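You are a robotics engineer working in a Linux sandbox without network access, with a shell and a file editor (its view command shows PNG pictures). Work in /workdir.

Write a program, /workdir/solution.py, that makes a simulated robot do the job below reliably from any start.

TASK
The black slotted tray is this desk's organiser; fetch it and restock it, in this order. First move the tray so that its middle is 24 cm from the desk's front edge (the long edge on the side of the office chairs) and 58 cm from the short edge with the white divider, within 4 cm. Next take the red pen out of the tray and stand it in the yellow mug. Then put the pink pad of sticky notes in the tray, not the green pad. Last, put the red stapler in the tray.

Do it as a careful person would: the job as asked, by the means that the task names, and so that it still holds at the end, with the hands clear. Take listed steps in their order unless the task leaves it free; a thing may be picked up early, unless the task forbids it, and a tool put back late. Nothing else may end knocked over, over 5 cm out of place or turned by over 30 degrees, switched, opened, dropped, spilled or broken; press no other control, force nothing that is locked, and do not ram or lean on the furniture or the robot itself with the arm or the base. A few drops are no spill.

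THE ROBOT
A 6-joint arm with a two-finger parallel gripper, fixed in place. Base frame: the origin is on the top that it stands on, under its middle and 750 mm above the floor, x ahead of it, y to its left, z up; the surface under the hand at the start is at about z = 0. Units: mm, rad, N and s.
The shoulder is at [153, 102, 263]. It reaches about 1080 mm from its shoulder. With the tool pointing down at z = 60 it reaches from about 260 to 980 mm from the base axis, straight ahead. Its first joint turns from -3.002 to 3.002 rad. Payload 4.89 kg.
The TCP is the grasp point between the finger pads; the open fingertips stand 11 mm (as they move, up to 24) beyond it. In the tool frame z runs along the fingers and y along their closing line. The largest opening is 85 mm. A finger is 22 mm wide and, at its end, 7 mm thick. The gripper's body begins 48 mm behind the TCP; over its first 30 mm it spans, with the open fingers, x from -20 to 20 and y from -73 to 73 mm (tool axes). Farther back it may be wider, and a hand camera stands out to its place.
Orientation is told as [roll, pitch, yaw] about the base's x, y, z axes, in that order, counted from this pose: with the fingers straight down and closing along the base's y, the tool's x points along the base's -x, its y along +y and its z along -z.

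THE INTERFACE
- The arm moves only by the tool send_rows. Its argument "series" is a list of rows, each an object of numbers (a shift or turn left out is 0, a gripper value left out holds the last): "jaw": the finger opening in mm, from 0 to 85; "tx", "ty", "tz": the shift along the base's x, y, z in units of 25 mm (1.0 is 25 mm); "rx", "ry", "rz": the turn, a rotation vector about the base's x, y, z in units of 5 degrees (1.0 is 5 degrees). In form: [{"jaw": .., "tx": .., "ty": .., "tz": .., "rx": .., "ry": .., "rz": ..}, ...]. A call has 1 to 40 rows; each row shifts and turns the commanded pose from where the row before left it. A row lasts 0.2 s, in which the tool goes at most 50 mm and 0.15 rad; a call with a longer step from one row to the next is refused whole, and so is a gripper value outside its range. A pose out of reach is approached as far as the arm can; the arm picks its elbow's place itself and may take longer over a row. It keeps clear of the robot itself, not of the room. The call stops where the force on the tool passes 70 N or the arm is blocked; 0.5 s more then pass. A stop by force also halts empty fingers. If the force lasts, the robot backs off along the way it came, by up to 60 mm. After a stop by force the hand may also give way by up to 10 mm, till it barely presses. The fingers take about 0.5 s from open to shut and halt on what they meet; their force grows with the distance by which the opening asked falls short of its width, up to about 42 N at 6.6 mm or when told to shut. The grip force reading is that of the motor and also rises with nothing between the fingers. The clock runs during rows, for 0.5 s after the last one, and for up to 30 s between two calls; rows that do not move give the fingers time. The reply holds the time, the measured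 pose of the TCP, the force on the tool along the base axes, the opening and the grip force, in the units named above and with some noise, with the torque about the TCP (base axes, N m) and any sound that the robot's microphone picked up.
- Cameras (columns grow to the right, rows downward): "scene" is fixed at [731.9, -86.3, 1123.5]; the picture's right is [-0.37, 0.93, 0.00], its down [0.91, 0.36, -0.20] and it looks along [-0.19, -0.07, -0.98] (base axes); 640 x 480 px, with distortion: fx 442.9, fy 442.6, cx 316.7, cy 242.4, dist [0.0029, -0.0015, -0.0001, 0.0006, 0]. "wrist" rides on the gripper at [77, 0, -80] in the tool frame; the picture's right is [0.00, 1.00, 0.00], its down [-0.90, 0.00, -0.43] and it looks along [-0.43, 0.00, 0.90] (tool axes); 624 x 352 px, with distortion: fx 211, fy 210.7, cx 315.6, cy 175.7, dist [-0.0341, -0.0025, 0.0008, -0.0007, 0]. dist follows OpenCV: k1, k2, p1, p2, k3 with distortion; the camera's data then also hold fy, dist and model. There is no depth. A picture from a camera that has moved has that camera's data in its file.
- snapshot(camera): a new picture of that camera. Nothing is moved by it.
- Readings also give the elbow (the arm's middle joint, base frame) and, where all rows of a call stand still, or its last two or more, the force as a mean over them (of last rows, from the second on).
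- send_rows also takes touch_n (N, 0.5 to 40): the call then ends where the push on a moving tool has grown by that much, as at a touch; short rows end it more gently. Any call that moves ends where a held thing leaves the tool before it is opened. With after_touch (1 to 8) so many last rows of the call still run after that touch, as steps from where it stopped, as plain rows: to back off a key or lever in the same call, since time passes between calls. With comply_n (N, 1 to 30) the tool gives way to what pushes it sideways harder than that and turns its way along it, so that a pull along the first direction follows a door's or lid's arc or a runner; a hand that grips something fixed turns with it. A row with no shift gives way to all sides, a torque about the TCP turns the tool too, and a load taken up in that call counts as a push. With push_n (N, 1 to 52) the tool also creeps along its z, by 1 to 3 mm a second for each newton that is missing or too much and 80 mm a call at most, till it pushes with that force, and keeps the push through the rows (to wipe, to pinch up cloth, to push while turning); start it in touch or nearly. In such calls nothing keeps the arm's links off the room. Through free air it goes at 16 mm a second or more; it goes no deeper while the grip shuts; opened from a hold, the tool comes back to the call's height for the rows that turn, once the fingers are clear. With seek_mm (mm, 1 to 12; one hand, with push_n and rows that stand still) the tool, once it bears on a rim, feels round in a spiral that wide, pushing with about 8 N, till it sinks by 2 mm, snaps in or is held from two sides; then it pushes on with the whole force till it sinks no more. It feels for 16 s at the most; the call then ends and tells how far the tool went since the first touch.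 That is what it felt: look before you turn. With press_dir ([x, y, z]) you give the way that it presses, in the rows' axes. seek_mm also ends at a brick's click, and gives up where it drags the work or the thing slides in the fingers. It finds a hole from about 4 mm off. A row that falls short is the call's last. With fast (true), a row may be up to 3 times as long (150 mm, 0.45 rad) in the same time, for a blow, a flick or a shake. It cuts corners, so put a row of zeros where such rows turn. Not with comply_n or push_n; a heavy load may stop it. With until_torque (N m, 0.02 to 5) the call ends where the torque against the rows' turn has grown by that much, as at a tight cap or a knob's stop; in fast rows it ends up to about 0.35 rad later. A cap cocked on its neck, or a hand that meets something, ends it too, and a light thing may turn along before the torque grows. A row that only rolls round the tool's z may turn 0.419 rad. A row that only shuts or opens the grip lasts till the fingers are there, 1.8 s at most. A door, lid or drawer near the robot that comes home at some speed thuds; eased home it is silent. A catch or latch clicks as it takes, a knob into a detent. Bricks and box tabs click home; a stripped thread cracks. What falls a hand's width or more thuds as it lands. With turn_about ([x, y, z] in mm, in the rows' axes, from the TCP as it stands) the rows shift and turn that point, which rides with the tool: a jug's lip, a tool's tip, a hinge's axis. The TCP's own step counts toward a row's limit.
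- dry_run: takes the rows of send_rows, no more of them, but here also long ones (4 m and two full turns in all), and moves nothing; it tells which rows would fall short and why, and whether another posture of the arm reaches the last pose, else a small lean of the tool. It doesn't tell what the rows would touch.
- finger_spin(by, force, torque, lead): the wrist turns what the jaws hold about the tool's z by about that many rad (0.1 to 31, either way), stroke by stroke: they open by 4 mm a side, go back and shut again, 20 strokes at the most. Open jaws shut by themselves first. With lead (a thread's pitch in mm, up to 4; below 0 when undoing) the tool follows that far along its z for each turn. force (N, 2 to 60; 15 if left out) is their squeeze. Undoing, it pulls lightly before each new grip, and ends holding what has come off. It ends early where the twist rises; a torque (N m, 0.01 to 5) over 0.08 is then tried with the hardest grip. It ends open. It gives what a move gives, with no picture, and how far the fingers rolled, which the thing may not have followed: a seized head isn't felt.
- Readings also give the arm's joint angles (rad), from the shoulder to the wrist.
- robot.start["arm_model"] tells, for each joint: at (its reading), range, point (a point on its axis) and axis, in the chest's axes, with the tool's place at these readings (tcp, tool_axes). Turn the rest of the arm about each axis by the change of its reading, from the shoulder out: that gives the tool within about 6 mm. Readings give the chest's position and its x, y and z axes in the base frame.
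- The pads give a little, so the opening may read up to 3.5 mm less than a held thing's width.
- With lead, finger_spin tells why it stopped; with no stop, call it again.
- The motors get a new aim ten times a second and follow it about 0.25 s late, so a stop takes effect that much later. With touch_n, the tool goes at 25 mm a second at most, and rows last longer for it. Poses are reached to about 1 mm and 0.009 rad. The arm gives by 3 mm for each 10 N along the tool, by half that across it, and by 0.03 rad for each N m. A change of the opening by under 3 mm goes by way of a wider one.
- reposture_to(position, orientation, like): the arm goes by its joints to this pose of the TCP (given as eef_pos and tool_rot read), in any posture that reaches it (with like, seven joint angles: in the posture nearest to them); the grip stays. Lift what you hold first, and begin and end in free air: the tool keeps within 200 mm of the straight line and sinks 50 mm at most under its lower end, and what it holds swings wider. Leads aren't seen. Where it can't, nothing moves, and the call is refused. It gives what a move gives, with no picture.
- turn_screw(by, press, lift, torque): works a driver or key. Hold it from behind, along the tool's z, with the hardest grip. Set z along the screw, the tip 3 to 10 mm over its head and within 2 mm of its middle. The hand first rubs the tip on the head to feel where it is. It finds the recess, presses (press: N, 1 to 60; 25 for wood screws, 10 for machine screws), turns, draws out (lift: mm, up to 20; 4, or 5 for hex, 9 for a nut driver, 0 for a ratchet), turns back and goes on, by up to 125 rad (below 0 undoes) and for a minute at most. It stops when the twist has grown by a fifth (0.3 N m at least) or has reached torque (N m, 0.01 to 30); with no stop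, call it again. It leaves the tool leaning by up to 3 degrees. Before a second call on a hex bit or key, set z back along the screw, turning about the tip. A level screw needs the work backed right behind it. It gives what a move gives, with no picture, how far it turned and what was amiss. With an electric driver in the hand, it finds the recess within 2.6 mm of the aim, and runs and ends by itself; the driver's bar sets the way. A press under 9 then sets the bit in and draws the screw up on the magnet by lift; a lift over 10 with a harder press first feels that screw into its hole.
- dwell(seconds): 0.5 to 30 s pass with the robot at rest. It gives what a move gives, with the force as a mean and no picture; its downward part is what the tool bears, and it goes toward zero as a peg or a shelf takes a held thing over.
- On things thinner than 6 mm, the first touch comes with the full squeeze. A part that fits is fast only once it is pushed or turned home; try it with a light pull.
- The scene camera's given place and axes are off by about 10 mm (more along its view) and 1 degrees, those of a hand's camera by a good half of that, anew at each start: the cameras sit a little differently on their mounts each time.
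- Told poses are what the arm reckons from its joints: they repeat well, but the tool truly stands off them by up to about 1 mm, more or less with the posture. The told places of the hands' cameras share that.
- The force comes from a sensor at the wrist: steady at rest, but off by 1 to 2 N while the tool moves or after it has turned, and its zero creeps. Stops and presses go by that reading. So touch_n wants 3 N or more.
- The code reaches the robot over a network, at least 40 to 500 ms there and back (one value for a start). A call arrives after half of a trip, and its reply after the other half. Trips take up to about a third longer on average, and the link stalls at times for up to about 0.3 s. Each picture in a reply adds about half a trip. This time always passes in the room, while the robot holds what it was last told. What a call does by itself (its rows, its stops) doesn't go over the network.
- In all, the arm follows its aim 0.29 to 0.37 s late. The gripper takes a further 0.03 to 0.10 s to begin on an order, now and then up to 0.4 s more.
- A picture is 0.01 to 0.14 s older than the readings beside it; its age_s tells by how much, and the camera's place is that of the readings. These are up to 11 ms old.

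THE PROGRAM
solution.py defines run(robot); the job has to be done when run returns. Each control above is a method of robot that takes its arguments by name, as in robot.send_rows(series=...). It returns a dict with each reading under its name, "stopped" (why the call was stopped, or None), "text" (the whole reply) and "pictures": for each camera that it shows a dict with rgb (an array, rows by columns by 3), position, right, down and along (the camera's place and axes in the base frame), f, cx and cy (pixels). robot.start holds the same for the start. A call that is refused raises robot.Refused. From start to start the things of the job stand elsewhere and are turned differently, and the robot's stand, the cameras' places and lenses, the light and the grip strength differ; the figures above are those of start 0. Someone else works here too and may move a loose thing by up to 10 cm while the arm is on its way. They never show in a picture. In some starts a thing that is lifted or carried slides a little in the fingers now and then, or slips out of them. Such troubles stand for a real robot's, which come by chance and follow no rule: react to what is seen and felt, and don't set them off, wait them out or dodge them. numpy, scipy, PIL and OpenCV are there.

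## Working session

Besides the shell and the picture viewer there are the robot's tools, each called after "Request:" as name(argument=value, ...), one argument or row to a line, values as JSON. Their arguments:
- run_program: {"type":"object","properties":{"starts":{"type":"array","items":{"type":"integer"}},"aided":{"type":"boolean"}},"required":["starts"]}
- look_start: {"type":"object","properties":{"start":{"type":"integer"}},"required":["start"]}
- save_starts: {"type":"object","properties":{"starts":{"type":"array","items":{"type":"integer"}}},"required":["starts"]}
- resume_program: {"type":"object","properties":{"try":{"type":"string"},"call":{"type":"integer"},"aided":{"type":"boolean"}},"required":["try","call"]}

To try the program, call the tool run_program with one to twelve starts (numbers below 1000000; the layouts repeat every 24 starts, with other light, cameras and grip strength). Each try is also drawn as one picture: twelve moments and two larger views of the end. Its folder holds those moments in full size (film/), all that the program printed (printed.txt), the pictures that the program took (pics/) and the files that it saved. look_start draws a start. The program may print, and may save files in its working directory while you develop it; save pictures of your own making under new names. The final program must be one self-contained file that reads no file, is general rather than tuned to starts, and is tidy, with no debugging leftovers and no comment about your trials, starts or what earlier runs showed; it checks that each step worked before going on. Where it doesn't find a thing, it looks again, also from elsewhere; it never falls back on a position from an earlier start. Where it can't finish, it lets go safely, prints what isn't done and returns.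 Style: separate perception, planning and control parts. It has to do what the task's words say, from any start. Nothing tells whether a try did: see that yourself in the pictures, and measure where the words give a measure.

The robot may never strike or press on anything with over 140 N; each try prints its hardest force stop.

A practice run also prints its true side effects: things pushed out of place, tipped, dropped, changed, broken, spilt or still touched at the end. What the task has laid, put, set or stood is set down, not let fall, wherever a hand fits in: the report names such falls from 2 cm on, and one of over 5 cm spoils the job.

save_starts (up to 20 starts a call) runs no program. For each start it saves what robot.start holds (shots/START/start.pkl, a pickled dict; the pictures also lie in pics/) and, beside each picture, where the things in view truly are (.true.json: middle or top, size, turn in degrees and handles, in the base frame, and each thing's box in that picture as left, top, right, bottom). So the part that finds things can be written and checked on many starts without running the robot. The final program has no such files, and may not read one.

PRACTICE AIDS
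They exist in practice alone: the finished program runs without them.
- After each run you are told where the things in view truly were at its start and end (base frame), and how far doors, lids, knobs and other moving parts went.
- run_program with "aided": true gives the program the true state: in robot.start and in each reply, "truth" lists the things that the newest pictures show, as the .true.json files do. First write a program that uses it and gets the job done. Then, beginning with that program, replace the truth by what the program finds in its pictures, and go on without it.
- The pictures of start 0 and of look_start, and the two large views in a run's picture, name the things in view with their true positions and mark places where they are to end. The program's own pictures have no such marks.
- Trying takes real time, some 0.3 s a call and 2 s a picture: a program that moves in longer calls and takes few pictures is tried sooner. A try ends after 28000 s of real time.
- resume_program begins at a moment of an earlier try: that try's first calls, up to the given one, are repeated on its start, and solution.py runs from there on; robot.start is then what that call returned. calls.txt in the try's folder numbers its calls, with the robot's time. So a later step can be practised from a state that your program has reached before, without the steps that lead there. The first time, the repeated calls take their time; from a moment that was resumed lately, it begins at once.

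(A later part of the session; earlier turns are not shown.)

View /workdir/tmp/m_scene2.png

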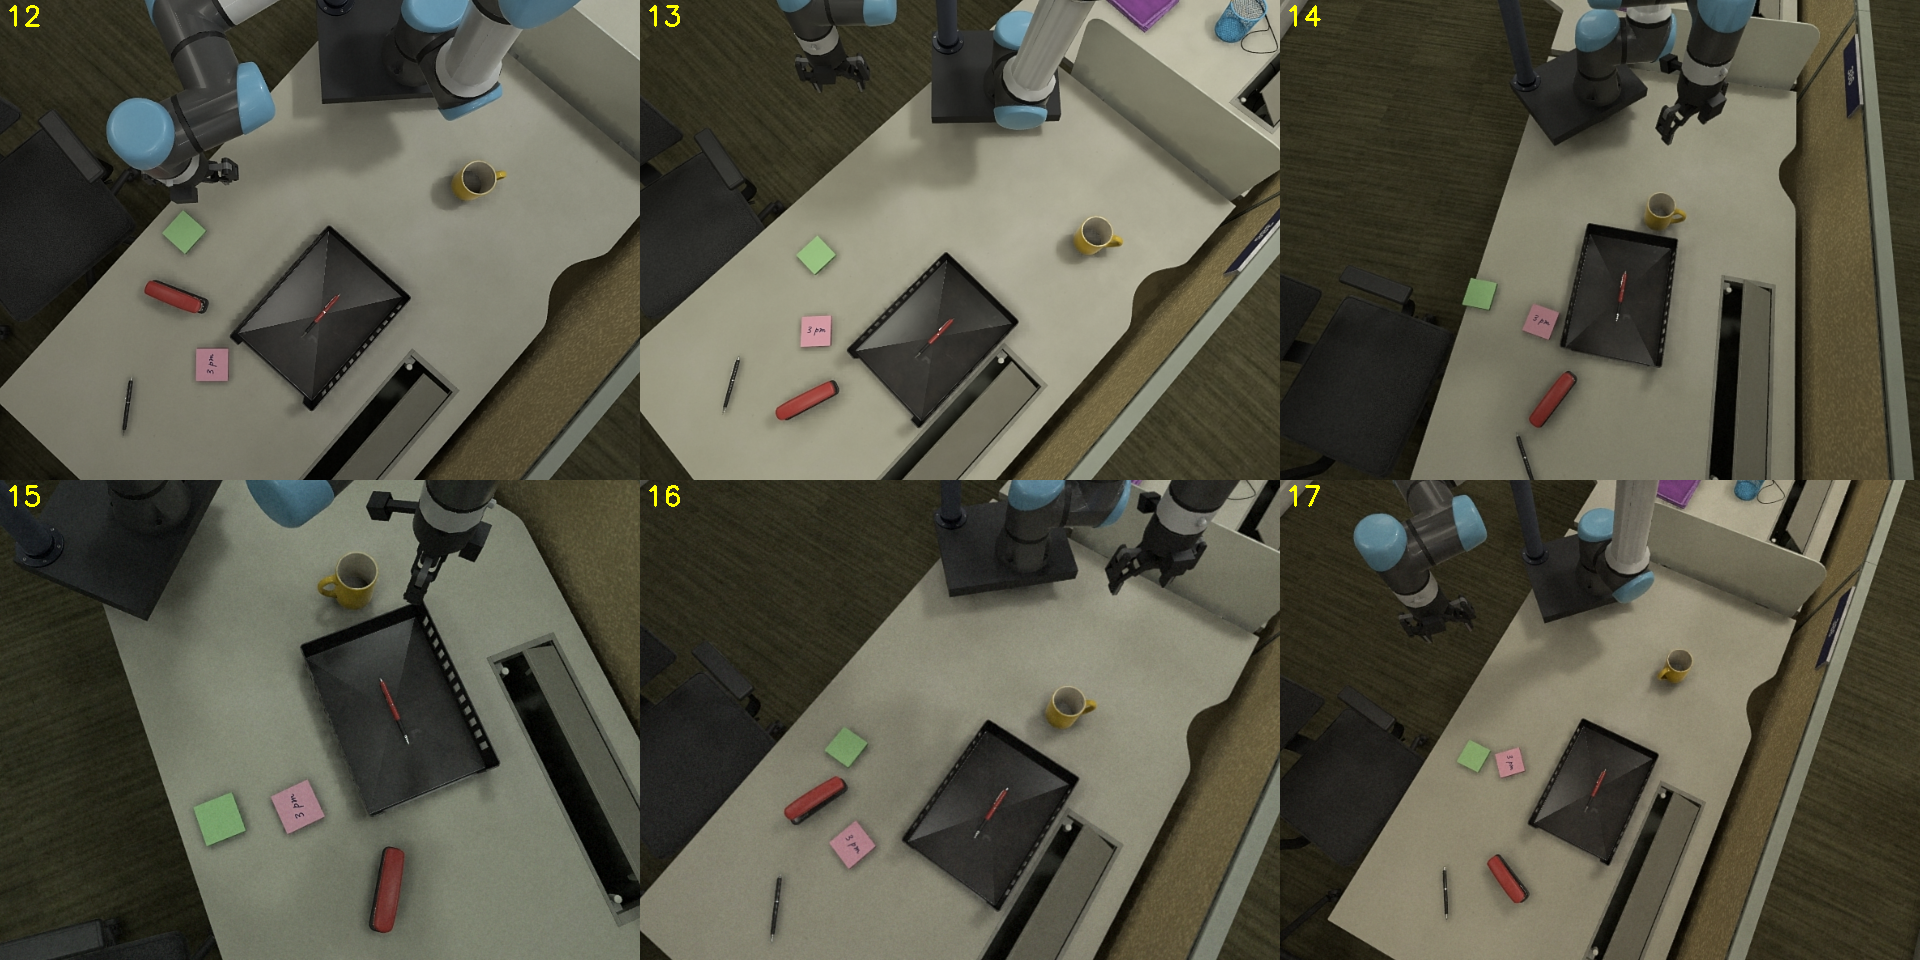

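View /workdir/tmp/m_scene3.png

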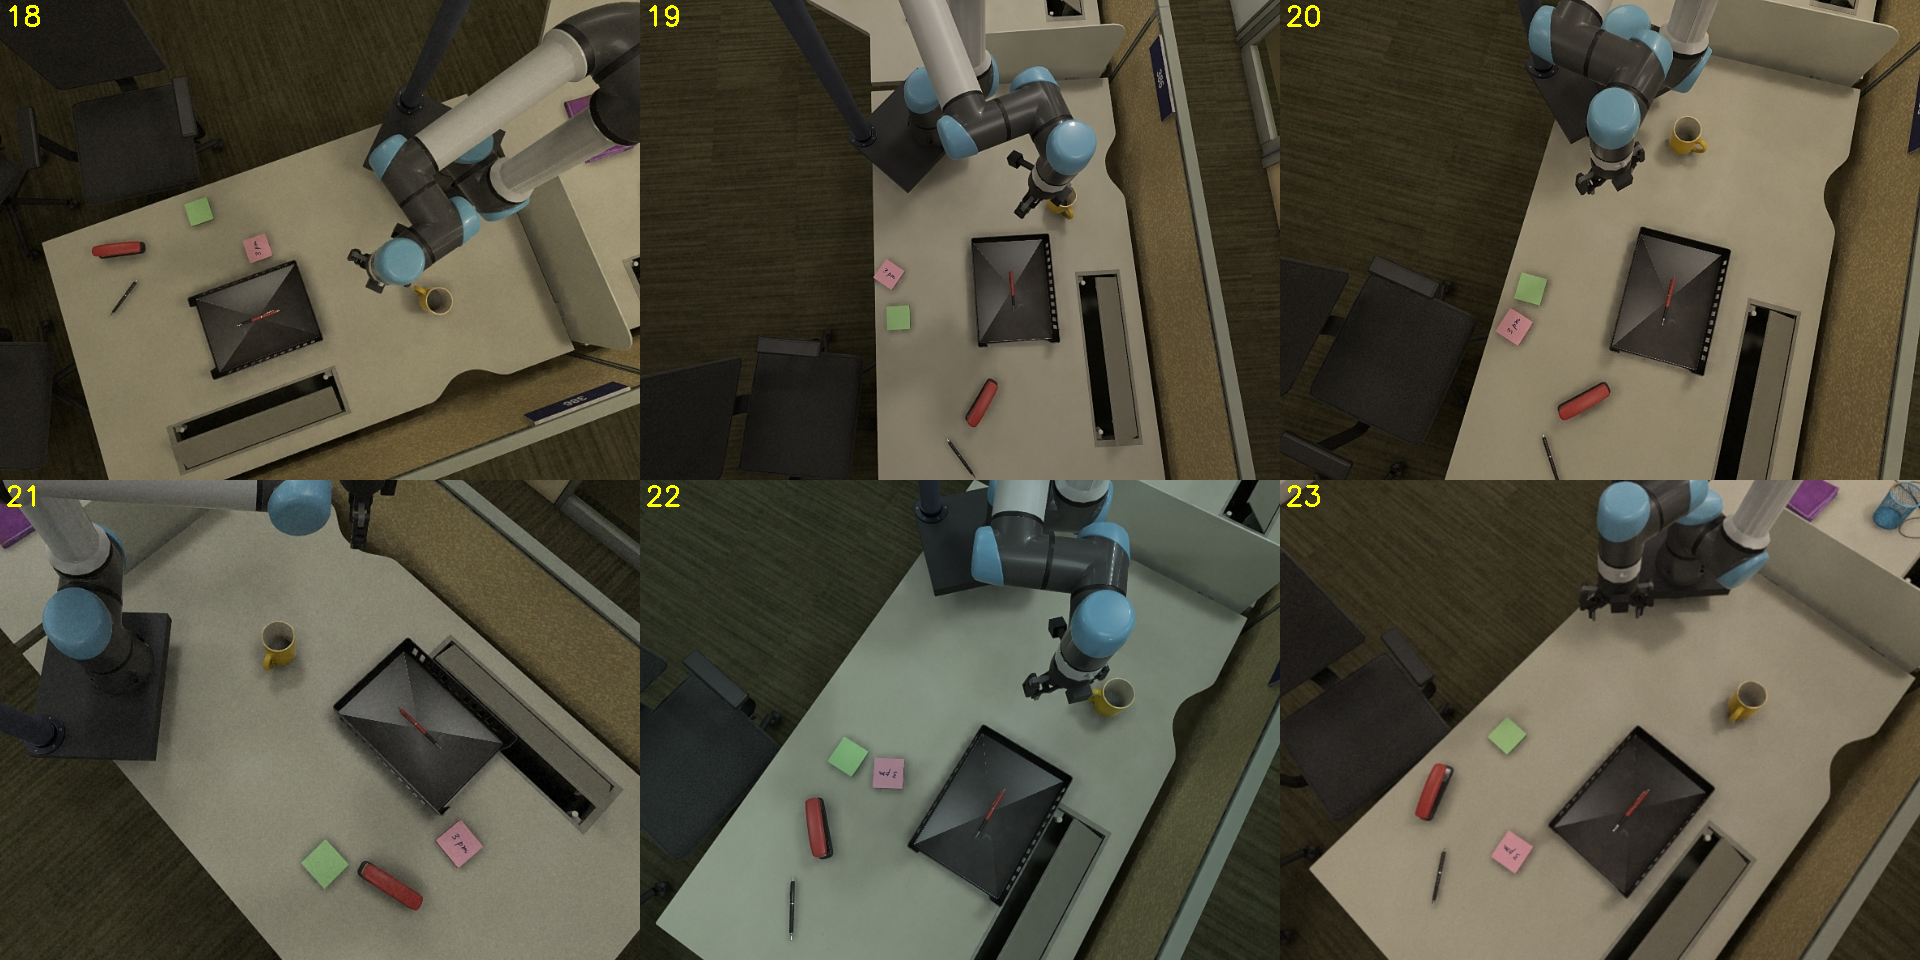

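Request:
look_start(
  start=3,
)

```text
time: 0.0
eef_pos: [179.2, -586.8, 320.2]
tool_rot: [0.0, 0.0, 0.002]
ft_force: [0.0, 0.0, 0.0]
ft_torque: [0.0, 0.0, 0.0]
finger_gap: 85.2
grip_force: 0.1
joint angles: [-1.597, 0.257, 0.0, 1.604, 1.861, 1.571, -1.599]
elbow: [63.9, -107.9, 673.9]
chest position: [-0.0, -0.1, 263.0]
chest axes: [[1.0, 0.0004, 0.0], [-0.0004, 1.0, 0.0], [0.0, 0.0, 1.0]]
pictures: runs/003_start3/pics/000_scene.png, runs/003_start3/pics/000_wrist.png
```

View /workdir/runs/003_start3/pics/000_scene.png

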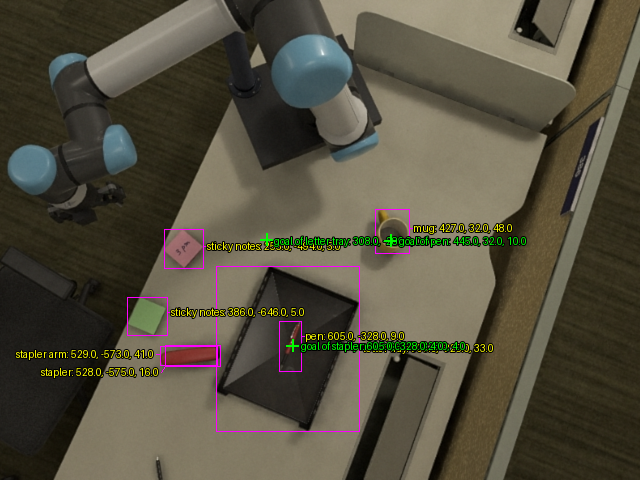

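```bash
cd /workdir; cat > dev.py <<'E'
import json,pickle,numpy as np,cv2
def load(i): return pickle.load(open(f'/workdir/shots/{i}/start.pkl','rb'))
def truth(i):
    T=[]
    for c in ['scene','wrist']:
        for t in json.load(open(f'/workdir/shots/{i}/pics/000_{c}.true.json'))['things']:
            t.pop('box',None)
            if t not in T: T.append(t)
    return T
def proj(p,P):
    P=np.asarray(P,float); d=P-np.array(p['position'])
    z=d@np.array(p['along']); x=d@np.array(p['right'])/z; y=d@np.array(p['down'])/z
    k1,k2,p1,p2,k3=p['dist']; r=x*x+y*y; s=1+k1*r+k2*r*r+k3*r**3
    u=x*s+2*p1*x*y+p2*(r+2*x*x); v=y*s+p1*(r+2*y*y)+2*p2*x*y
    o=np.stack([u*p['f']+p['cx'],v*p['fy']+p['cy']],-1)
    o[(z<=1)|(r>5)]=-1e4
    return o
def deskframe(i):
    d=[t for t in truth(i) if t['name']=='spare desk'][0]
    a=np.radians(d['yaw']); return np.array(d['top']),np.array([np.cos(a),np.sin(a),0]),np.array([-np.sin(a),np.cos(a),0])
E
cat > o.py <<'E'
from dev import *
ims=[]
for i in [3,13,17,18]:
    o,u,v=deskframe(i); p=load(i)['pictures']['scene']
    U,V=np.meshgrid(np.arange(-900,900,2.),np.arange(700,-500,-2.))
    m=proj(p,o+U[...,None]*u+V[...,None]*v).astype(np.float32)
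    im=cv2.remap(p['rgb'][:,:,::-1].copy(),m[...,0],m[...,1],cv2.INTER_CUBIC)
    cv2.rectangle(im,(100,190),(800,510),(0,255,0),1)
    ims.append(im)
cv2.imwrite('tmp/a.png',np.vstack([np.hstack(ims[:2]),np.hstack(ims[2:])]))
o,u,v=deskframe(0); g=np.array([378,-216,0])-o; print(g@u,g@v)
E
python3 o.py
```

```text
-149.90663761154806 -90.50966799187808
```

View /workdir/tmp/a.png

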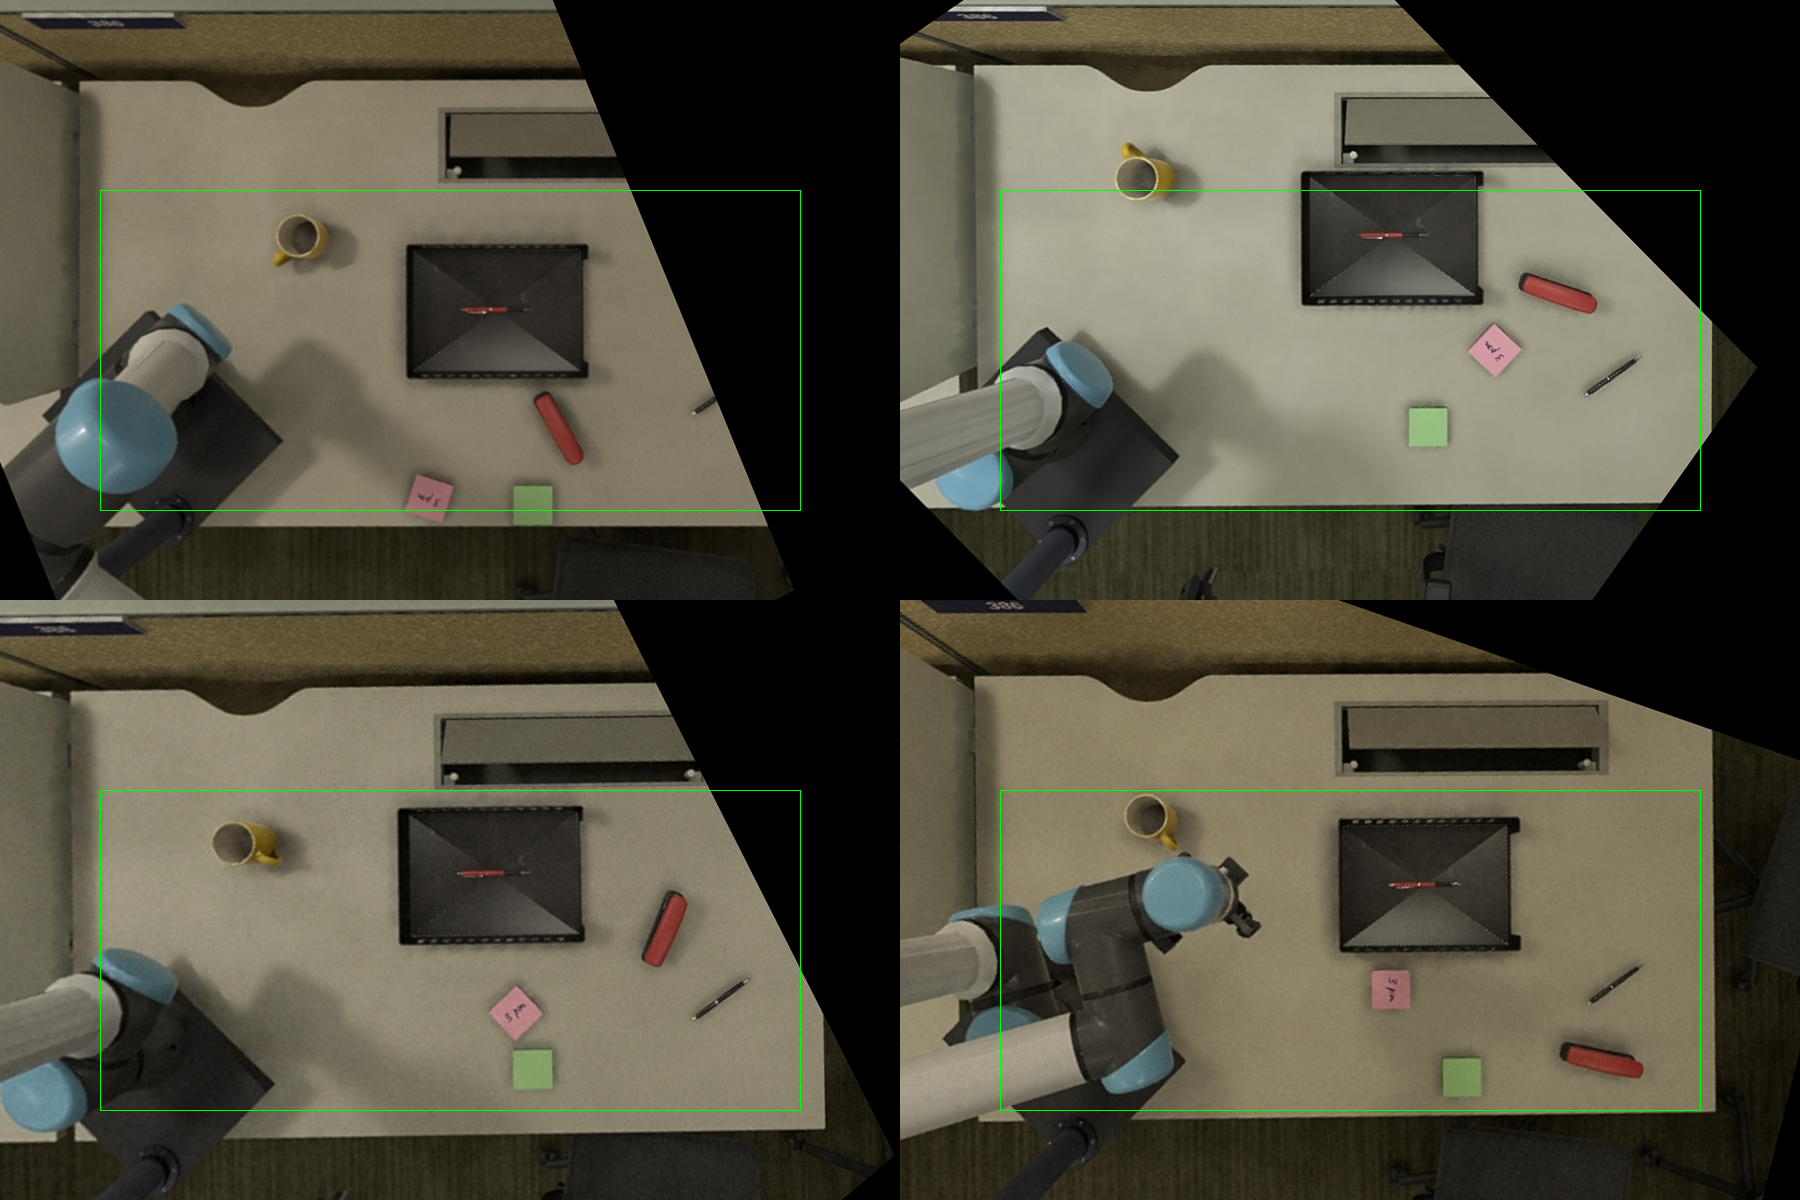

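```bash
cd /workdir; mkdir -p exp; cat > exp/base.py <<'E'
import numpy as np, pickle, time
from scipy.spatial.transform import Rotation as Rot
R0=np.diag([-1.,1,-1])
def ori(yaw=0,pitch=0,roll=0):
    return Rot.from_euler('xyz',[roll,pitch,yaw],degrees=True).as_matrix()@R0
class A:
    def __init__(s,robot):
        s.r=robot; s.last=robot.start; s.n=0; s.T={}; s.up(robot.start)
    def up(s,r):
        if 'eef_pos' in r: s.last=r
        if r.get('truth'): s.truth=r['truth']
        return r
    @property
    def p(s): return np.array(s.last['eef_pos'])
    @property
    def R(s): return Rot.from_euler('xyz',s.last['tool_rot']).as_matrix()@R0
    def show(s,tag=''):
        l=s.last; print(tag,'t',l['time'],l['eef_pos'],l['tool_rot'],'F',l['ft_force'],'T',l['ft_torque'],'gap',l['finger_gap'],l['grip_force'],l['stopped'],list(l.get('pictures',{})))
    def go(s,p=None,R=None,jaw=None,step=40,ang=7,**k):
        p=s.p if p is None else np.array(p,float); R=s.R if R is None else R
        d=p-s.p; w=np.degrees(Rot.from_matrix(R@s.R.T).as_rotvec())
        n=int(max(1,np.ceil(np.linalg.norm(d)/step),np.ceil(np.linalg.norm(w)/ang)))
        row=dict(zip(['tx','ty','tz','rx','ry','rz'],map(float,np.r_[d/25/n,w/5/n])))
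        if jaw is not None: row['jaw']=jaw
        while n>0:
            r=s.up(s.r.send_rows(series=[row]*min(n,40),**k)); n-=40
            if r['stopped']: break
        return r
    def jaw(s,j): return s.up(s.r.send_rows(series=[{'jaw':j},{},{}]))
    def snap(s,cam='wrist',tag=''):
        r=s.up(s.r.snapshot(camera=cam)); d=dict(r); d['last']={k:v for k,v in s.last.items() if k!='pictures'}
        pickle.dump(d,open(f'snap{s.n:02d}_{cam}{tag}.pkl','wb')); s.n+=1
        return r
def thing(T,name,k=0):
    if isinstance(T,dict): T=T['things']
    return [t for t in T if t['name']==name and 'centre' in t][k]
U=np.array([1,-1,0])/2**.5; V=np.array([1,1,0])/2**.5; Z=np.array([0,0,1.])
E
cat > exp/e1.py <<'E'
def run(robot):
    a=A(robot); print(robot.start['truth']); print([x for x in dir(robot) if not x.startswith('_')])
    T=robot.start['truth']
    c=np.array(thing(T,'letter tray')['centre'])*[1,1,0]
    r=a.go(c+Z*150,ori(-45)); print(r['text'],r.keys())
    r=a.snap(); print(r['text'],r.keys())
    a.go(c+Z*110-V*120,ori(45)); a.snap()
    a.go(c+Z*110+U*130,ori(-45)); a.snap()
    a.go(c+Z*110-U*170,ori(-45)); a.snap(); a.snap('scene')
    a.go(c+Z*110+U*130-V*60,ori(45)); a.snap()
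    r=robot.dry_run(series=[{'tx':20}]); print(r)
    g=np.array([378,-216,0.])
    a.go(g+Z*150,ori(-45))
    for j in [85,76,60,40,25,10,0]:
        a.go(g+Z*32,jaw=j); a.jaw(j); a.show('pre')
        if j in (85,25,0): a.snap()
        r=a.go(g+Z*5,step=1,touch_n=4); a.show(f'touch {j}')
        a.up(robot.dwell(seconds=.5)); a.show('dw')
        a.go(g+Z*32)
    print(r['text'])
    a.go(g+Z*150,jaw=85)
    s=np.array(thing(T,'stapler')['centre'])*[1,1,0]
    a.go(s+Z*90,ori(35)); a.snap()
    a.go(s+Z*70-U*90,ori(-55,-25)); a.snap()
    m=np.array(thing(T,'mug')['centre'])*[1,1,0]
    a.go(a.p+Z*100); a.go(m+Z*170,ori(0)); a.snap()
    a.go([600,-100,600],ori(0,0,0)); a.go([650,-100,750],ori(90,0,80)); a.snap('scene'); a.show()
    a.go([650,-100,750],ori(0,-80,0)); a.snap('scene'); a.show()
E
cat exp/base.py exp/e1.py > solution.py
```

```text
(no output)
```

Request:
run_program(
  starts=[0],
  aided=true,
)

```text
start 0: the program ran to its end; ended at 104 s after 64 calls; force stops 0; side effects: none; picture: runs/004_start0/film.png
truly, at the start (base frame, mm): letter tray middle [759.0, -174.0, 33.0], turned 45.0 degrees; spare desk top [548.0, -258.0, 0.0], turned -45.0 degrees; pen middle [759.0, -174.0, 9.0], turned -45.0 degrees; mug middle [520.0, 109.0, 48.0], turned -52.0 degrees; sticky notes middle [611.0, -417.0, 5.0], turned 175.0 degrees; letter tray top [759.0, -174.0, 4.0], turned 45.0 degrees; stapler middle [719.0, -594.0, 16.0], turned -145.0 degrees; sticky notes middle [540.0, -493.0, 5.0], turned -45.0 degrees
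truly, at the end (base frame, mm): letter tray middle [759.0, -174.0, 33.0], turned 45.0 degrees; spare desk top [548.0, -258.0, 0.0], turned -45.0 degrees; pen middle [759.0, -174.0, 9.0], turned -45.0 degrees; mug middle [520.0, 109.0, 48.0], turned -52.0 degrees; sticky notes middle [611.0, -417.0, 5.0], turned 175.0 degrees; letter tray top [759.0, -174.0, 4.0], turned 45.0 degrees; stapler middle [719.0, -594.0, 16.0], turned -145.0 degrees
truly, parts that move: cable flap turns from 0 (shut) to 88 (open) degrees: 37 at the start, 37 to 37 on the way, 37 at the end; stapler arm turns from 0 (shut) to 9 (open) degrees: -0 at the start, -0 to -0 on the way, -0 at the end
on the row's line, as far along as the tool got []
dw t 55.8 [378.1, -215.9, 22.8] [-0.005, -0.007, -0.786] F [-0.1, -0.6, 0.8] T [0.09, -0.02, 0.0] gap 40.0 0.1 None []
pre t 59.4 [377.7, -215.9, 31.8] [-0.005, -0.007, -0.786] F [0.2, -0.8, -0.4] T [0.14, 0.01, -0.02] gap 25.1 0.1 None []
touch 25 t 62.2 [377.6, -216.0, 24.2] [-0.005, -0.007, -0.786] F [-0.4, 0.0, 1.3] T [-0.01, -0.06, 0.02] gap 25.1 0.1 stopped in row 10: the force on the tool changed by as much as was asked; the commanded pose now lies on the row's line, as far along as the tool got []
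dw t 63.4 [377.6, -215.9, 24.2] [-0.005, -0.007, -0.786] F [-0.4, 0.1, 1.2] T [-0.01, -0.05, 0.02] gap 25.1 0.2 None []
pre t 67.0 [378.3, -215.4, 32.3] [-0.005, -0.007, -0.786] F [-0.1, 0.1, 0.3] T [-0.03, -0.01, 0.04] gap 9.9 0.0 None []
touch 10 t 69.8 [378.4, -215.6, 24.5] [-0.005, -0.007, -0.786] F [0.0, 0.1, 1.0] T [0.02, 0.01, 0.03] gap 9.9 0.1 stopped in row 11: the force on the tool changed by as much as was asked; the commanded pose now lies on the row's line, as far along as the tool got []
dw t 71.0 [378.5, -215.5, 24.6] [-0.005, -0.007, -0.786] F [0.0, 0.1, 1.1] T [-0.02, -0.01, 0.02] gap 9.9 0.1 None []
pre t 74.6 [378.6, -216.5, 32.4] [-0.005, -0.007, -0.786] F [-0.3, -0.4, 0.7] T [0.06, -0.03, -0.02] gap 0.0 31.5 None []
touch 0 t 77.6 [378.8, -216.4, 24.1] [-0.005, -0.007, -0.786] F [0.9, 0.7, 0.4] T [-0.09, 0.12, 0.02] gap 0.0 30.9 stopped in row 11: the force on the tool changed by as much as was asked; the commanded pose now lies on the row's line, as far along as the tool got []
dw t 78.7 [378.8, -216.4, 24.1] [-0.005, -0.007, -0.786] F [0.8, 0.4, 0.1] T [-0.07, 0.11, 0.02] gap 0.0 31.5 None []
time: 77.6
eef_pos: [378.8, -216.4, 24.1]
tool_rot: [-0.005, -0.007, -0.786]
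ft_force: [0.9, 0.7, 0.4]
ft_torque: [-0.09, 0.12, 0.02]
finger_gap: 0.0
grip_force: 30.9
joint angles: [-0.949, 0.433, 0.0, 2.499, 2.939, 1.574, -0.162]
elbow: [168.9, -141.1, 649.0]
joints allow a turn about the tool's z of: [3.142, -2.793]
chest position: [0.0, 0.3, 263.0]
chest axes: [[1.0, 0.0, 0.0], [0.0, 1.0, 0.0], [0.0, 0.0, 1.0]]
stopped in row 11: the force on the tool changed by as much as was asked; the commanded pose now lies on the row's line, as far along as the tool got
 t 99.4 [610.8, -100.4, 632.6] [0.258, 0.192, 0.304] F [-0.6, -0.7, -1.1] T [0.13, -0.03, -0.05] gap 85.2 0.0 None []
 t 103.2 [648.3, -99.1, 749.9] [0.002, -1.391, 0.005] F [-3.4, 1.5, -0.7] T [-0.06, -0.27, -0.25] gap 85.2 0.0 None []
```

```bash
cd /workdir/runs/004_start0; ls . pics; cut -c1-260 printed.txt | sed 's/stopped in row.*//' | sed -n 2,45p; tail -12 calls.txt | cut -c1-300; cd /workdir; cat > grid.py <<'E'
import sys,cv2,numpy as np,os
out,cols,scale=sys.argv[1],int(sys.argv[2]),float(sys.argv[3])
ims=[]
for f in sys.argv[4:]:
    im=cv2.imread(f); im=(255*(im/255.)**0.7).astype(np.uint8)
    im=cv2.resize(im,None,fx=scale,fy=scale,interpolation=cv2.INTER_CUBIC if scale>1 else cv2.INTER_AREA)
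    cv2.putText(im,os.path.basename(f)[:-4],(4,16),0,0.5,(0,255,255),1); ims.append(im)
H=max(i.shape[0] for i in ims);W=max(i.shape[1] for i in ims)
ims=[cv2.copyMakeBorder(i,0,H-i.shape[0],0,W-i.shape[1],0) for i in ims]
while len(ims)%cols: ims.append(ims[0]*0)
cv2.imwrite(out,np.vstack([np.hstack(ims[i:i+cols]) for i in range(0,len(ims),cols)]))
E
python3 grid.py tmp/a.png 3 1 runs/004_start0/pics/*wrist.png;python3 grid.py tmp/b.png 2 1 $(ls runs/004_start0/pics/*scene.png | tail -2)
```

```text
.:
calls.txt
film
film.png
pics
printed.txt
snap00_wrist.pkl
snap01_wrist.pkl
snap02_wrist.pkl
snap03_wrist.pkl
snap04_scene.pkl
snap05_wrist.pkl
snap06_wrist.pkl
snap07_wrist.pkl
snap08_wrist.pkl
snap09_wrist.pkl
snap10_wrist.pkl
snap11_wrist.pkl
snap12_scene.pkl
snap13_scene.pkl
solution.py

pics:
000_scene.json
000_scene.png
000_wrist.json
000_wrist.png
002_wrist.json
002_wrist.png
005_wrist.json
005_wrist.png
007_wrist.json
007_wrist.png
010_wrist.json
010_wrist.png
011_scene.json
011_scene.png
013_wrist.json
013_wrist.png
019_wrist.json
019_wrist.png
044_wrist.json
044_wrist.png
057_wrist.json
057_wrist.png
065_wrist.json
065_wrist.png
067_wrist.json
067_wrist.png
071_wrist.json
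071_wrist.png
075_scene.json
075_scene.png
077_scene.json
077_scene.png
['Refused', 'start']
time: 2.6
eef_pos: [758.8, -174.5, 149.7]
tool_rot: [-0.001, 0.002, -0.786]
ft_force: [0.2, 0.5, 0.9]
ft_torque: [-0.09, 0.0, 0.0]
finger_gap: 85.2
grip_force: 0.1
joint angles: [-0.431, 0.689, 0.0, 1.414, 2.101, 1.571, 0.354]
elbow: [309.2, -107.0, 591.1]
joints allow a turn about the tool's z of: [2.618, -3.316]
chest position: [0.0, 0.3, 263.0]
chest axes: [[1.0, 0.0001, 0.0], [-0.0001, 1.0, 0.0], [0.0, 0.0, 1.0]] dict_keys(['stopped', 'text', 'time', 'eef_pos', 'tool_rot', 'ft_force', 'ft_torque', 'finger_gap', 'grip_force', 'joint angles', 'elbow', "joints allow a turn about the tool's z of", 'ches
taken dict_keys(['stopped', 'text', 'taken', 'truth', 'pictures'])
{'stopped': None, 'text': 'would fall short: row 1 (row 1: joint 3 at its end (1 is at the shoulder); short by 379.0 mm and 0.0 rad; no clear posture reaches the last pose from here)', 'would fall short': 'row 1 (row 1: joint 3 at its end (1 is at the shoulder
pre t 22.9 [378.4, -216.3, 32.5] [-0.005, -0.005, -0.785] F [-0.2, 0.3, 0.2] T [-0.06, -0.04, 0.0] gap 85.2 0.0 None []
touch 85 t 28.7 [378.7, -216.5, 11.2] [-0.004, -0.005, -0.785] F [0.0, 0.0, 1.1] T [-0.01, 0.04, 0.05] gap 85.2 0.3 
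dw t 29.8 [378.7, -216.5, 11.3] [-0.004, -0.005, -0.785] F [0.1, -0.2, 0.9] T [0.0, 0.05, 0.04] gap 85.2 0.1 None []
pre t 33.2 [377.7, -215.9, 31.9] [-0.005, -0.005, -0.786] F [0.1, -1.0, -0.2] T [0.13, 0.0, 0.01] gap 76.0 0.1 None []
touch 76 t 38.1 [377.5, -216.5, 14.7] [-0.003, -0.005, -0.786] F [-0.1, 0.6, 0.9] T [-0.1, -0.04, 0.0] gap 76.3 0.1 
dw t 39.2 [377.5, -216.4, 14.7] [-0.003, -0.005, -0.788] F [0.0, 0.7, 0.9] T [-0.14, -0.03, -0.01] gap 76.3 0.2 None []
pre t 43.0 [378.4, -216.0, 32.6] [-0.005, -0.007, -0.785] F [0.0, 0.9, 0.1] T [-0.11, -0.01, 0.01] gap 60.1 0.0 None []
touch 60 t 46.8 [378.3, -216.1, 19.2] [-0.003, -0.005, -0.786] F [0.1, 0.1, 0.6] T [0.03, 0.05, -0.02] gap 60.1 0.0 
dw t 48.0 [378.3, -216.1, 19.2] [-0.005, -0.007, -0.786] F [0.4, -0.1, 0.9] T [0.03, 0.05, -0.03] gap 60.1 0.0 None []
pre t 51.5 [378.2, -216.1, 32.6] [-0.005, -0.007, -0.786] F [0.4, 1.1, 0.3] T [-0.17, 0.08, -0.01] gap 40.0 0.0 None []
touch 40 t 54.6 [378.1, -215.9, 22.8] [-0.005, -0.005, -0.785] F [0.4, -0.7, 0.8] T [0.11, 0.06, 0.0] gap 40.0 0.0 
dw t 55.8 [378.1, -215.9, 22.8] [-0.005, -0.007, -0.786] F [-0.1, -0.6, 0.8] T [0.09, -0.02, 0.0] gap 40.0 0.1 None []
pre t 59.4 [377.7, -215.9, 31.8] [-0.005, -0.007, -0.786] F [0.2, -0.8, -0.4] T [0.14, 0.01, -0.02] gap 25.1 0.1 None []
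touch 25 t 62.2 [377.6, -216.0, 24.2] [-0.005, -0.007, -0.786] F [-0.4, 0.0, 1.3] T [-0.01, -0.06, 0.02] gap 25.1 0.1 
dw t 63.4 [377.6, -215.9, 24.2] [-0.005, -0.007, -0.786] F [-0.4, 0.1, 1.2] T [-0.01, -0.05, 0.02] gap 25.1 0.2 None []
pre t 67.0 [378.3, -215.4, 32.3] [-0.005, -0.007, -0.786] F [-0.1, 0.1, 0.3] T [-0.03, -0.01, 0.04] gap 9.9 0.0 None []
touch 10 t 69.8 [378.4, -215.6, 24.5] [-0.005, -0.007, -0.786] F [0.0, 0.1, 1.0] T [0.02, 0.01, 0.03] gap 9.9 0.1 
dw t 71.0 [378.5, -215.5, 24.6] [-0.005, -0.007, -0.786] F [0.0, 0.1, 1.1] T [-0.02, -0.01, 0.02] gap 9.9 0.1 None []
pre t 74.6 [378.6, -216.5, 32.4] [-0.005, -0.007, -0.786] F [-0.3, -0.4, 0.7] T [0.06, -0.03, -0.02] gap 0.0 31.5 None []
touch 0 t 77.6 [378.8, -216.4, 24.1] [-0.005, -0.007, -0.786] F [0.9, 0.7, 0.4] T [-0.09, 0.12, 0.02] gap 0.0 30.9 
dw t 78.7 [378.8, -216.4, 24.1] [-0.005, -0.007, -0.786] F [0.8, 0.4, 0.1] T [-0.07, 0.11, 0.02] gap 0.0 31.5 None []
time: 77.6
eef_pos: [378.8, -216.4, 24.1]
tool_rot: [-0.005, -0.007, -0.786]
ft_force: [0.9, 0.7, 0.4]
ft_torque: [-0.09, 0.12, 0.02]
finger_gap: 0.0
grip_force: 30.9
joint angles: [-0.949, 0.433, 0.0, 2.499, 2.939, 1.574, -0.162]
53 84.5 s send_rows
54 84.6 s snapshot
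55 88.3 s send_rows
56 88.5 s snapshot
57 90.0 s send_rows
58 94.1 s send_rows
59 94.3 s snapshot
60 97.8 s send_rows
61 99.4 s send_rows
62 99.5 s snapshot
63 103.2 s send_rows
64 103.4 s snapshot
```

View /workdir/tmp/a.png

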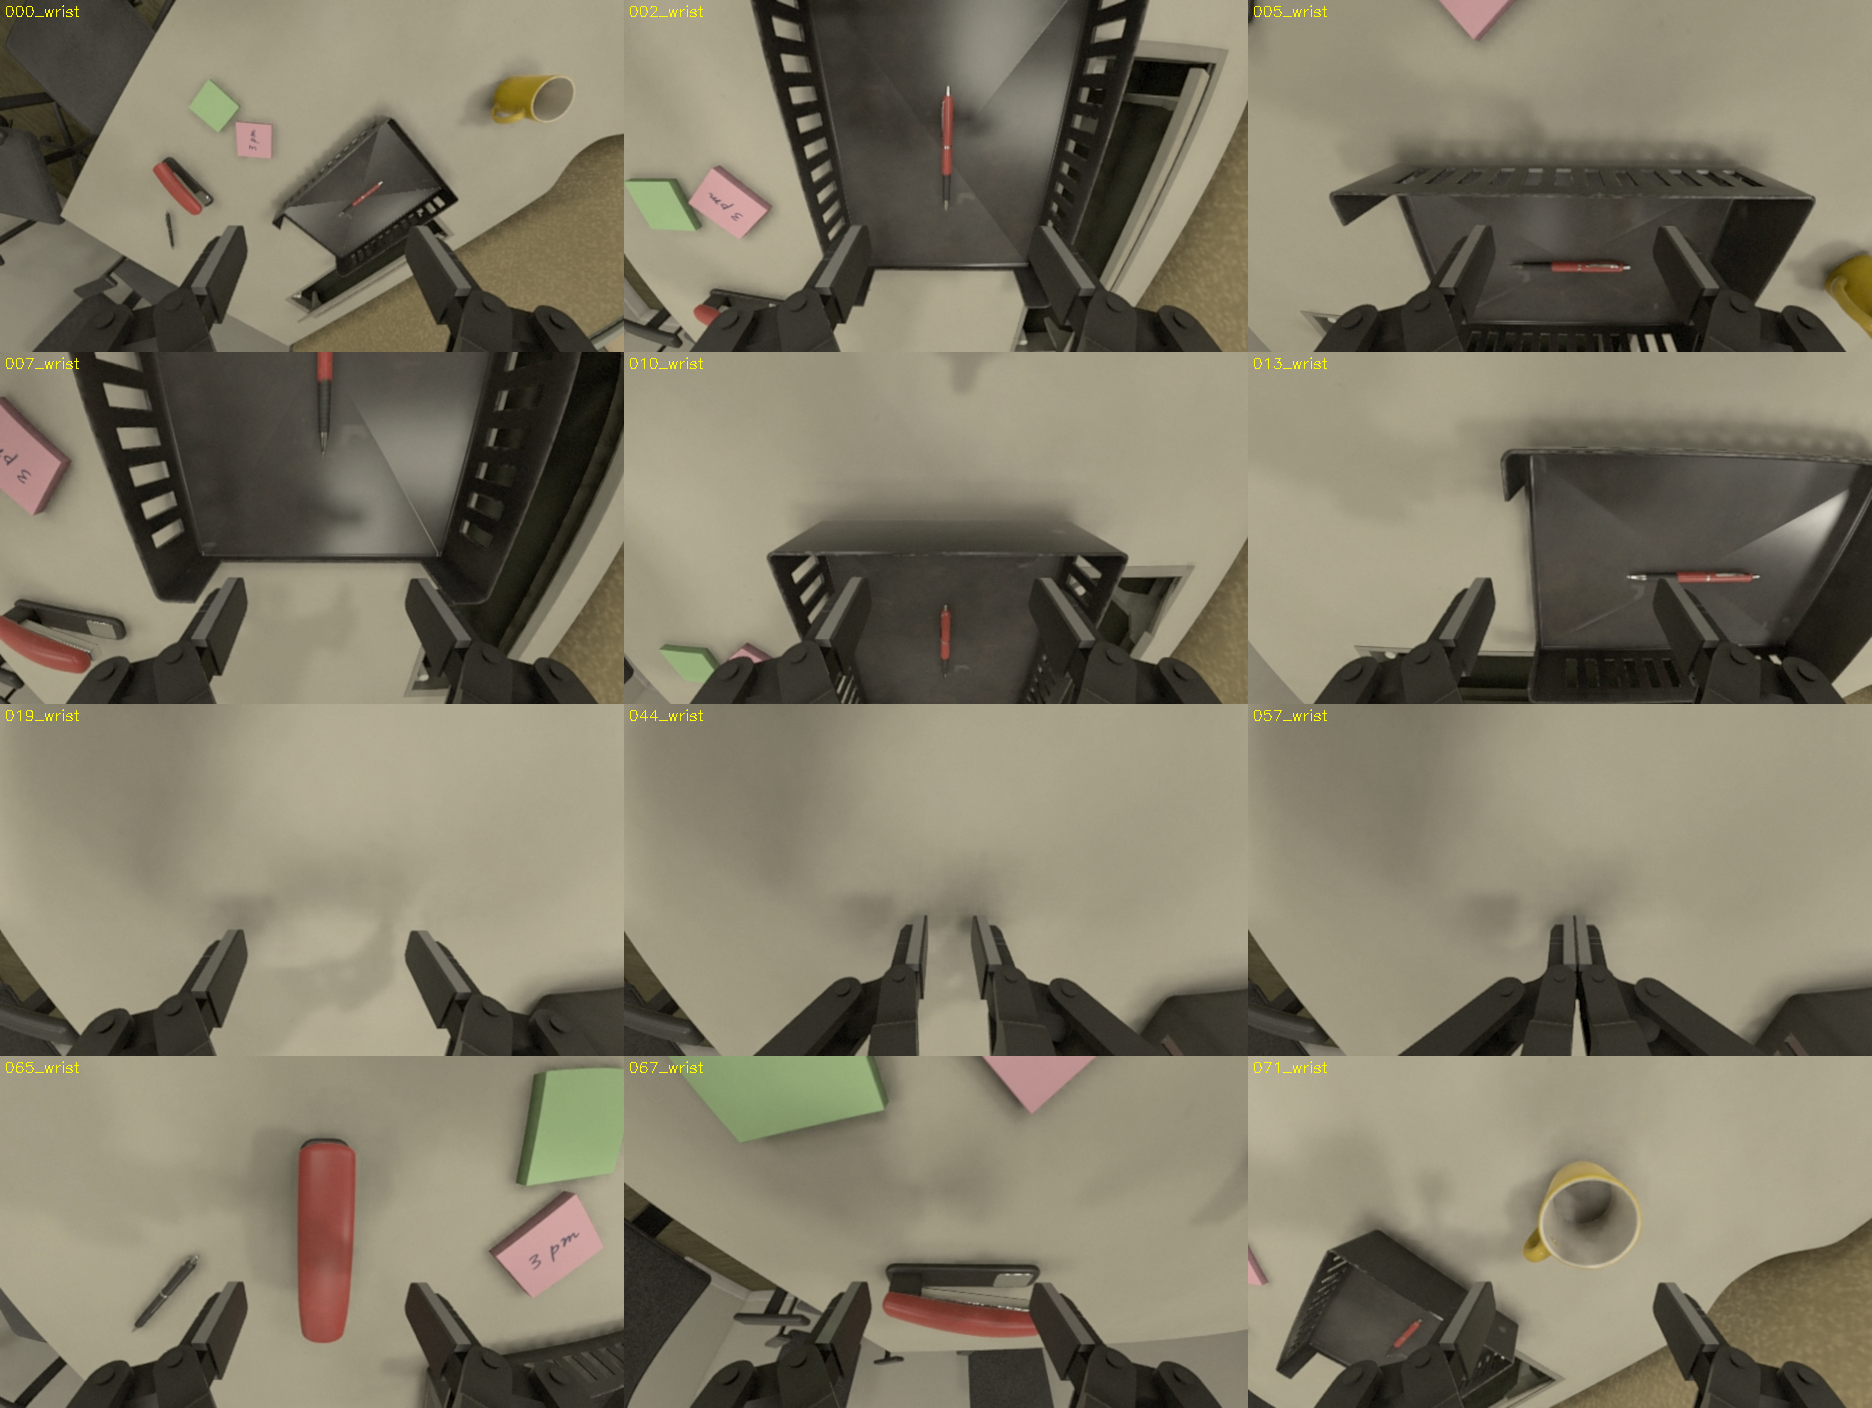

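View /workdir/tmp/b.png

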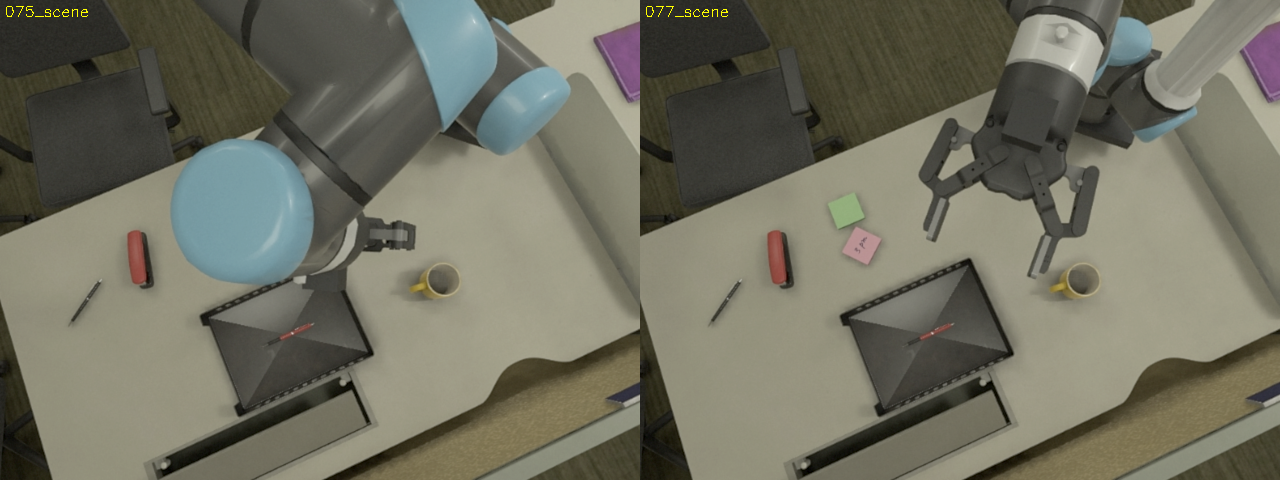

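```bash
cd /workdir; cat > exp/e2.py <<'E'
def run(robot):
    a=A(robot); T=robot.start['truth']
    def tr(*names,cam='scene'):
        T=a.snap(cam)['truth']; T=T['things'] if isinstance(T,dict) else T
        for t in T:
            if t['name'] in names and 'centre' in t: print('   ',{k:v for k,v in t.items() if k not in('box','boxes')})
        return T
    c=np.array(thing(T,'letter tray')['centre'])*[1,1,0]
    g=np.array([378,-216,0.])
    off=-V*126
    a.go(c+off+Z*130,ori(-45),jaw=40); a.go(c+off+Z*50,ori(-45),step=20); a.show('pre')
    a.jaw(0); a.show('grip')
    for h in [10,20,30,40]:
        a.go(c+off+Z*(50+h),ori(-45),step=5); a.up(robot.dwell(seconds=.5)); a.show('lift'); tr('letter tray','pen',cam='wrist')
    a.go(g+off+Z*90,ori(-45),step=15); a.show('moved'); tr('letter tray','pen',cam='wrist')
    a.go(g+off+Z*50,ori(-45),step=5); a.show('down'); a.jaw(30); a.go(g+off+Z*150); a.go(g+Z*150,ori(-45))
    T2=tr('letter tray','pen',cam='wrist')
    pen=thing(T2,'pen'); y=pen['yaw']; d=np.array([np.cos(np.radians(y)),np.sin(np.radians(y)),0])
    tilt=20
    R=ori(y,-tilt); gp=np.array(pen['centre'])-d*40
    low=R@np.array([11,0,24.5])
    p=gp*[1,1,0]+Z*4-low
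    a.go(p+Z*20,R,jaw=30); a.go(p-Z*4,R,step=2,touch_n=4); a.show('touch'); a.go(a.p+Z*1.2); a.jaw(0); a.show('grip'); tr('pen',cam='wrist')
    tip=a.R.T@(np.array(pen['centre'])+d*71-a.p)
    a.go(a.p+Z*150,R); a.show('lift'); tr('pen',cam='wrist')
    mug=thing(T,'mug'); my=np.radians(mug['yaw']); m=np.array(mug['centre'])*[1,1,0]-18*np.array([np.cos(my),np.sin(my),0])
    R=ori(-45,50)
    a.go(m+U*20+Z*120-R@tip,R); a.show('over'); tr('pen',cam='wrist'); a.snap('scene')
    a.go(m+Z*30-R@tip,R,step=15); a.go(m-R@tip,R,step=2,touch_n=3); a.show('in'); tr('pen','mug',cam='wrist')
    a.jaw(30); tr('pen','mug',cam='wrist'); a.go(a.p-a.R[:,2]*70); tr('pen','mug',cam='wrist')
    pad=thing(T,'sticky notes'); pc=np.array(pad['centre'])*[1,1,0]
    R=ori(pad['yaw']-180)
    a.go(pc+Z*200,R,jaw=85); a.go(pc+Z*40,R); a.go(pc+Z*16.5,R,step=5,touch_n=5); a.show('pad'); a.snap(); a.jaw(70); a.show('grip')
    a.go(a.p+Z*90); a.show('lift'); tr('sticky notes',cam='wrist')
    R=ori(-45); a.go(g-U*70+Z*110,R); a.go(g-U*70+Z*30,R); a.go(g-U*70+Z*15,R,step=2,touch_n=4); a.show('set'); a.jaw(85); a.go(a.p+Z*130); tr('sticky notes',cam='wrist')
    s=thing(T,'stapler'); sc=np.array(s['centre'])*[1,1,0]; R=ori(s['yaw']+180)
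    a.go(sc+Z*130,R,jaw=65); a.go(sc+Z*26,R,step=15); a.show('st'); a.jaw(0); a.show('grip'); a.go(a.p+Z*90); a.up(robot.dwell(seconds=.5)); a.show('lift'); tr('stapler','stapler arm',cam='wrist')
    R=ori(45); a.go(g+U*60+Z*116,R); a.go(g+U*60+Z*40,R); a.go(g+U*60+Z*20,R,step=2,touch_n=5); a.show('set'); a.jaw(65); a.go(a.p+Z*150); tr('stapler',cam='wrist')
E
sed -i "s/l\['stopped'\],list(l.get('pictures',{}))/(l['stopped'] or '')[:60],l.get('sound',''),[k for k in l if 'hear' in k or 'sound' in k]/" exp/base.py
cat exp/base.py exp/e2.py > solution.py
```

```text
(no output)
```

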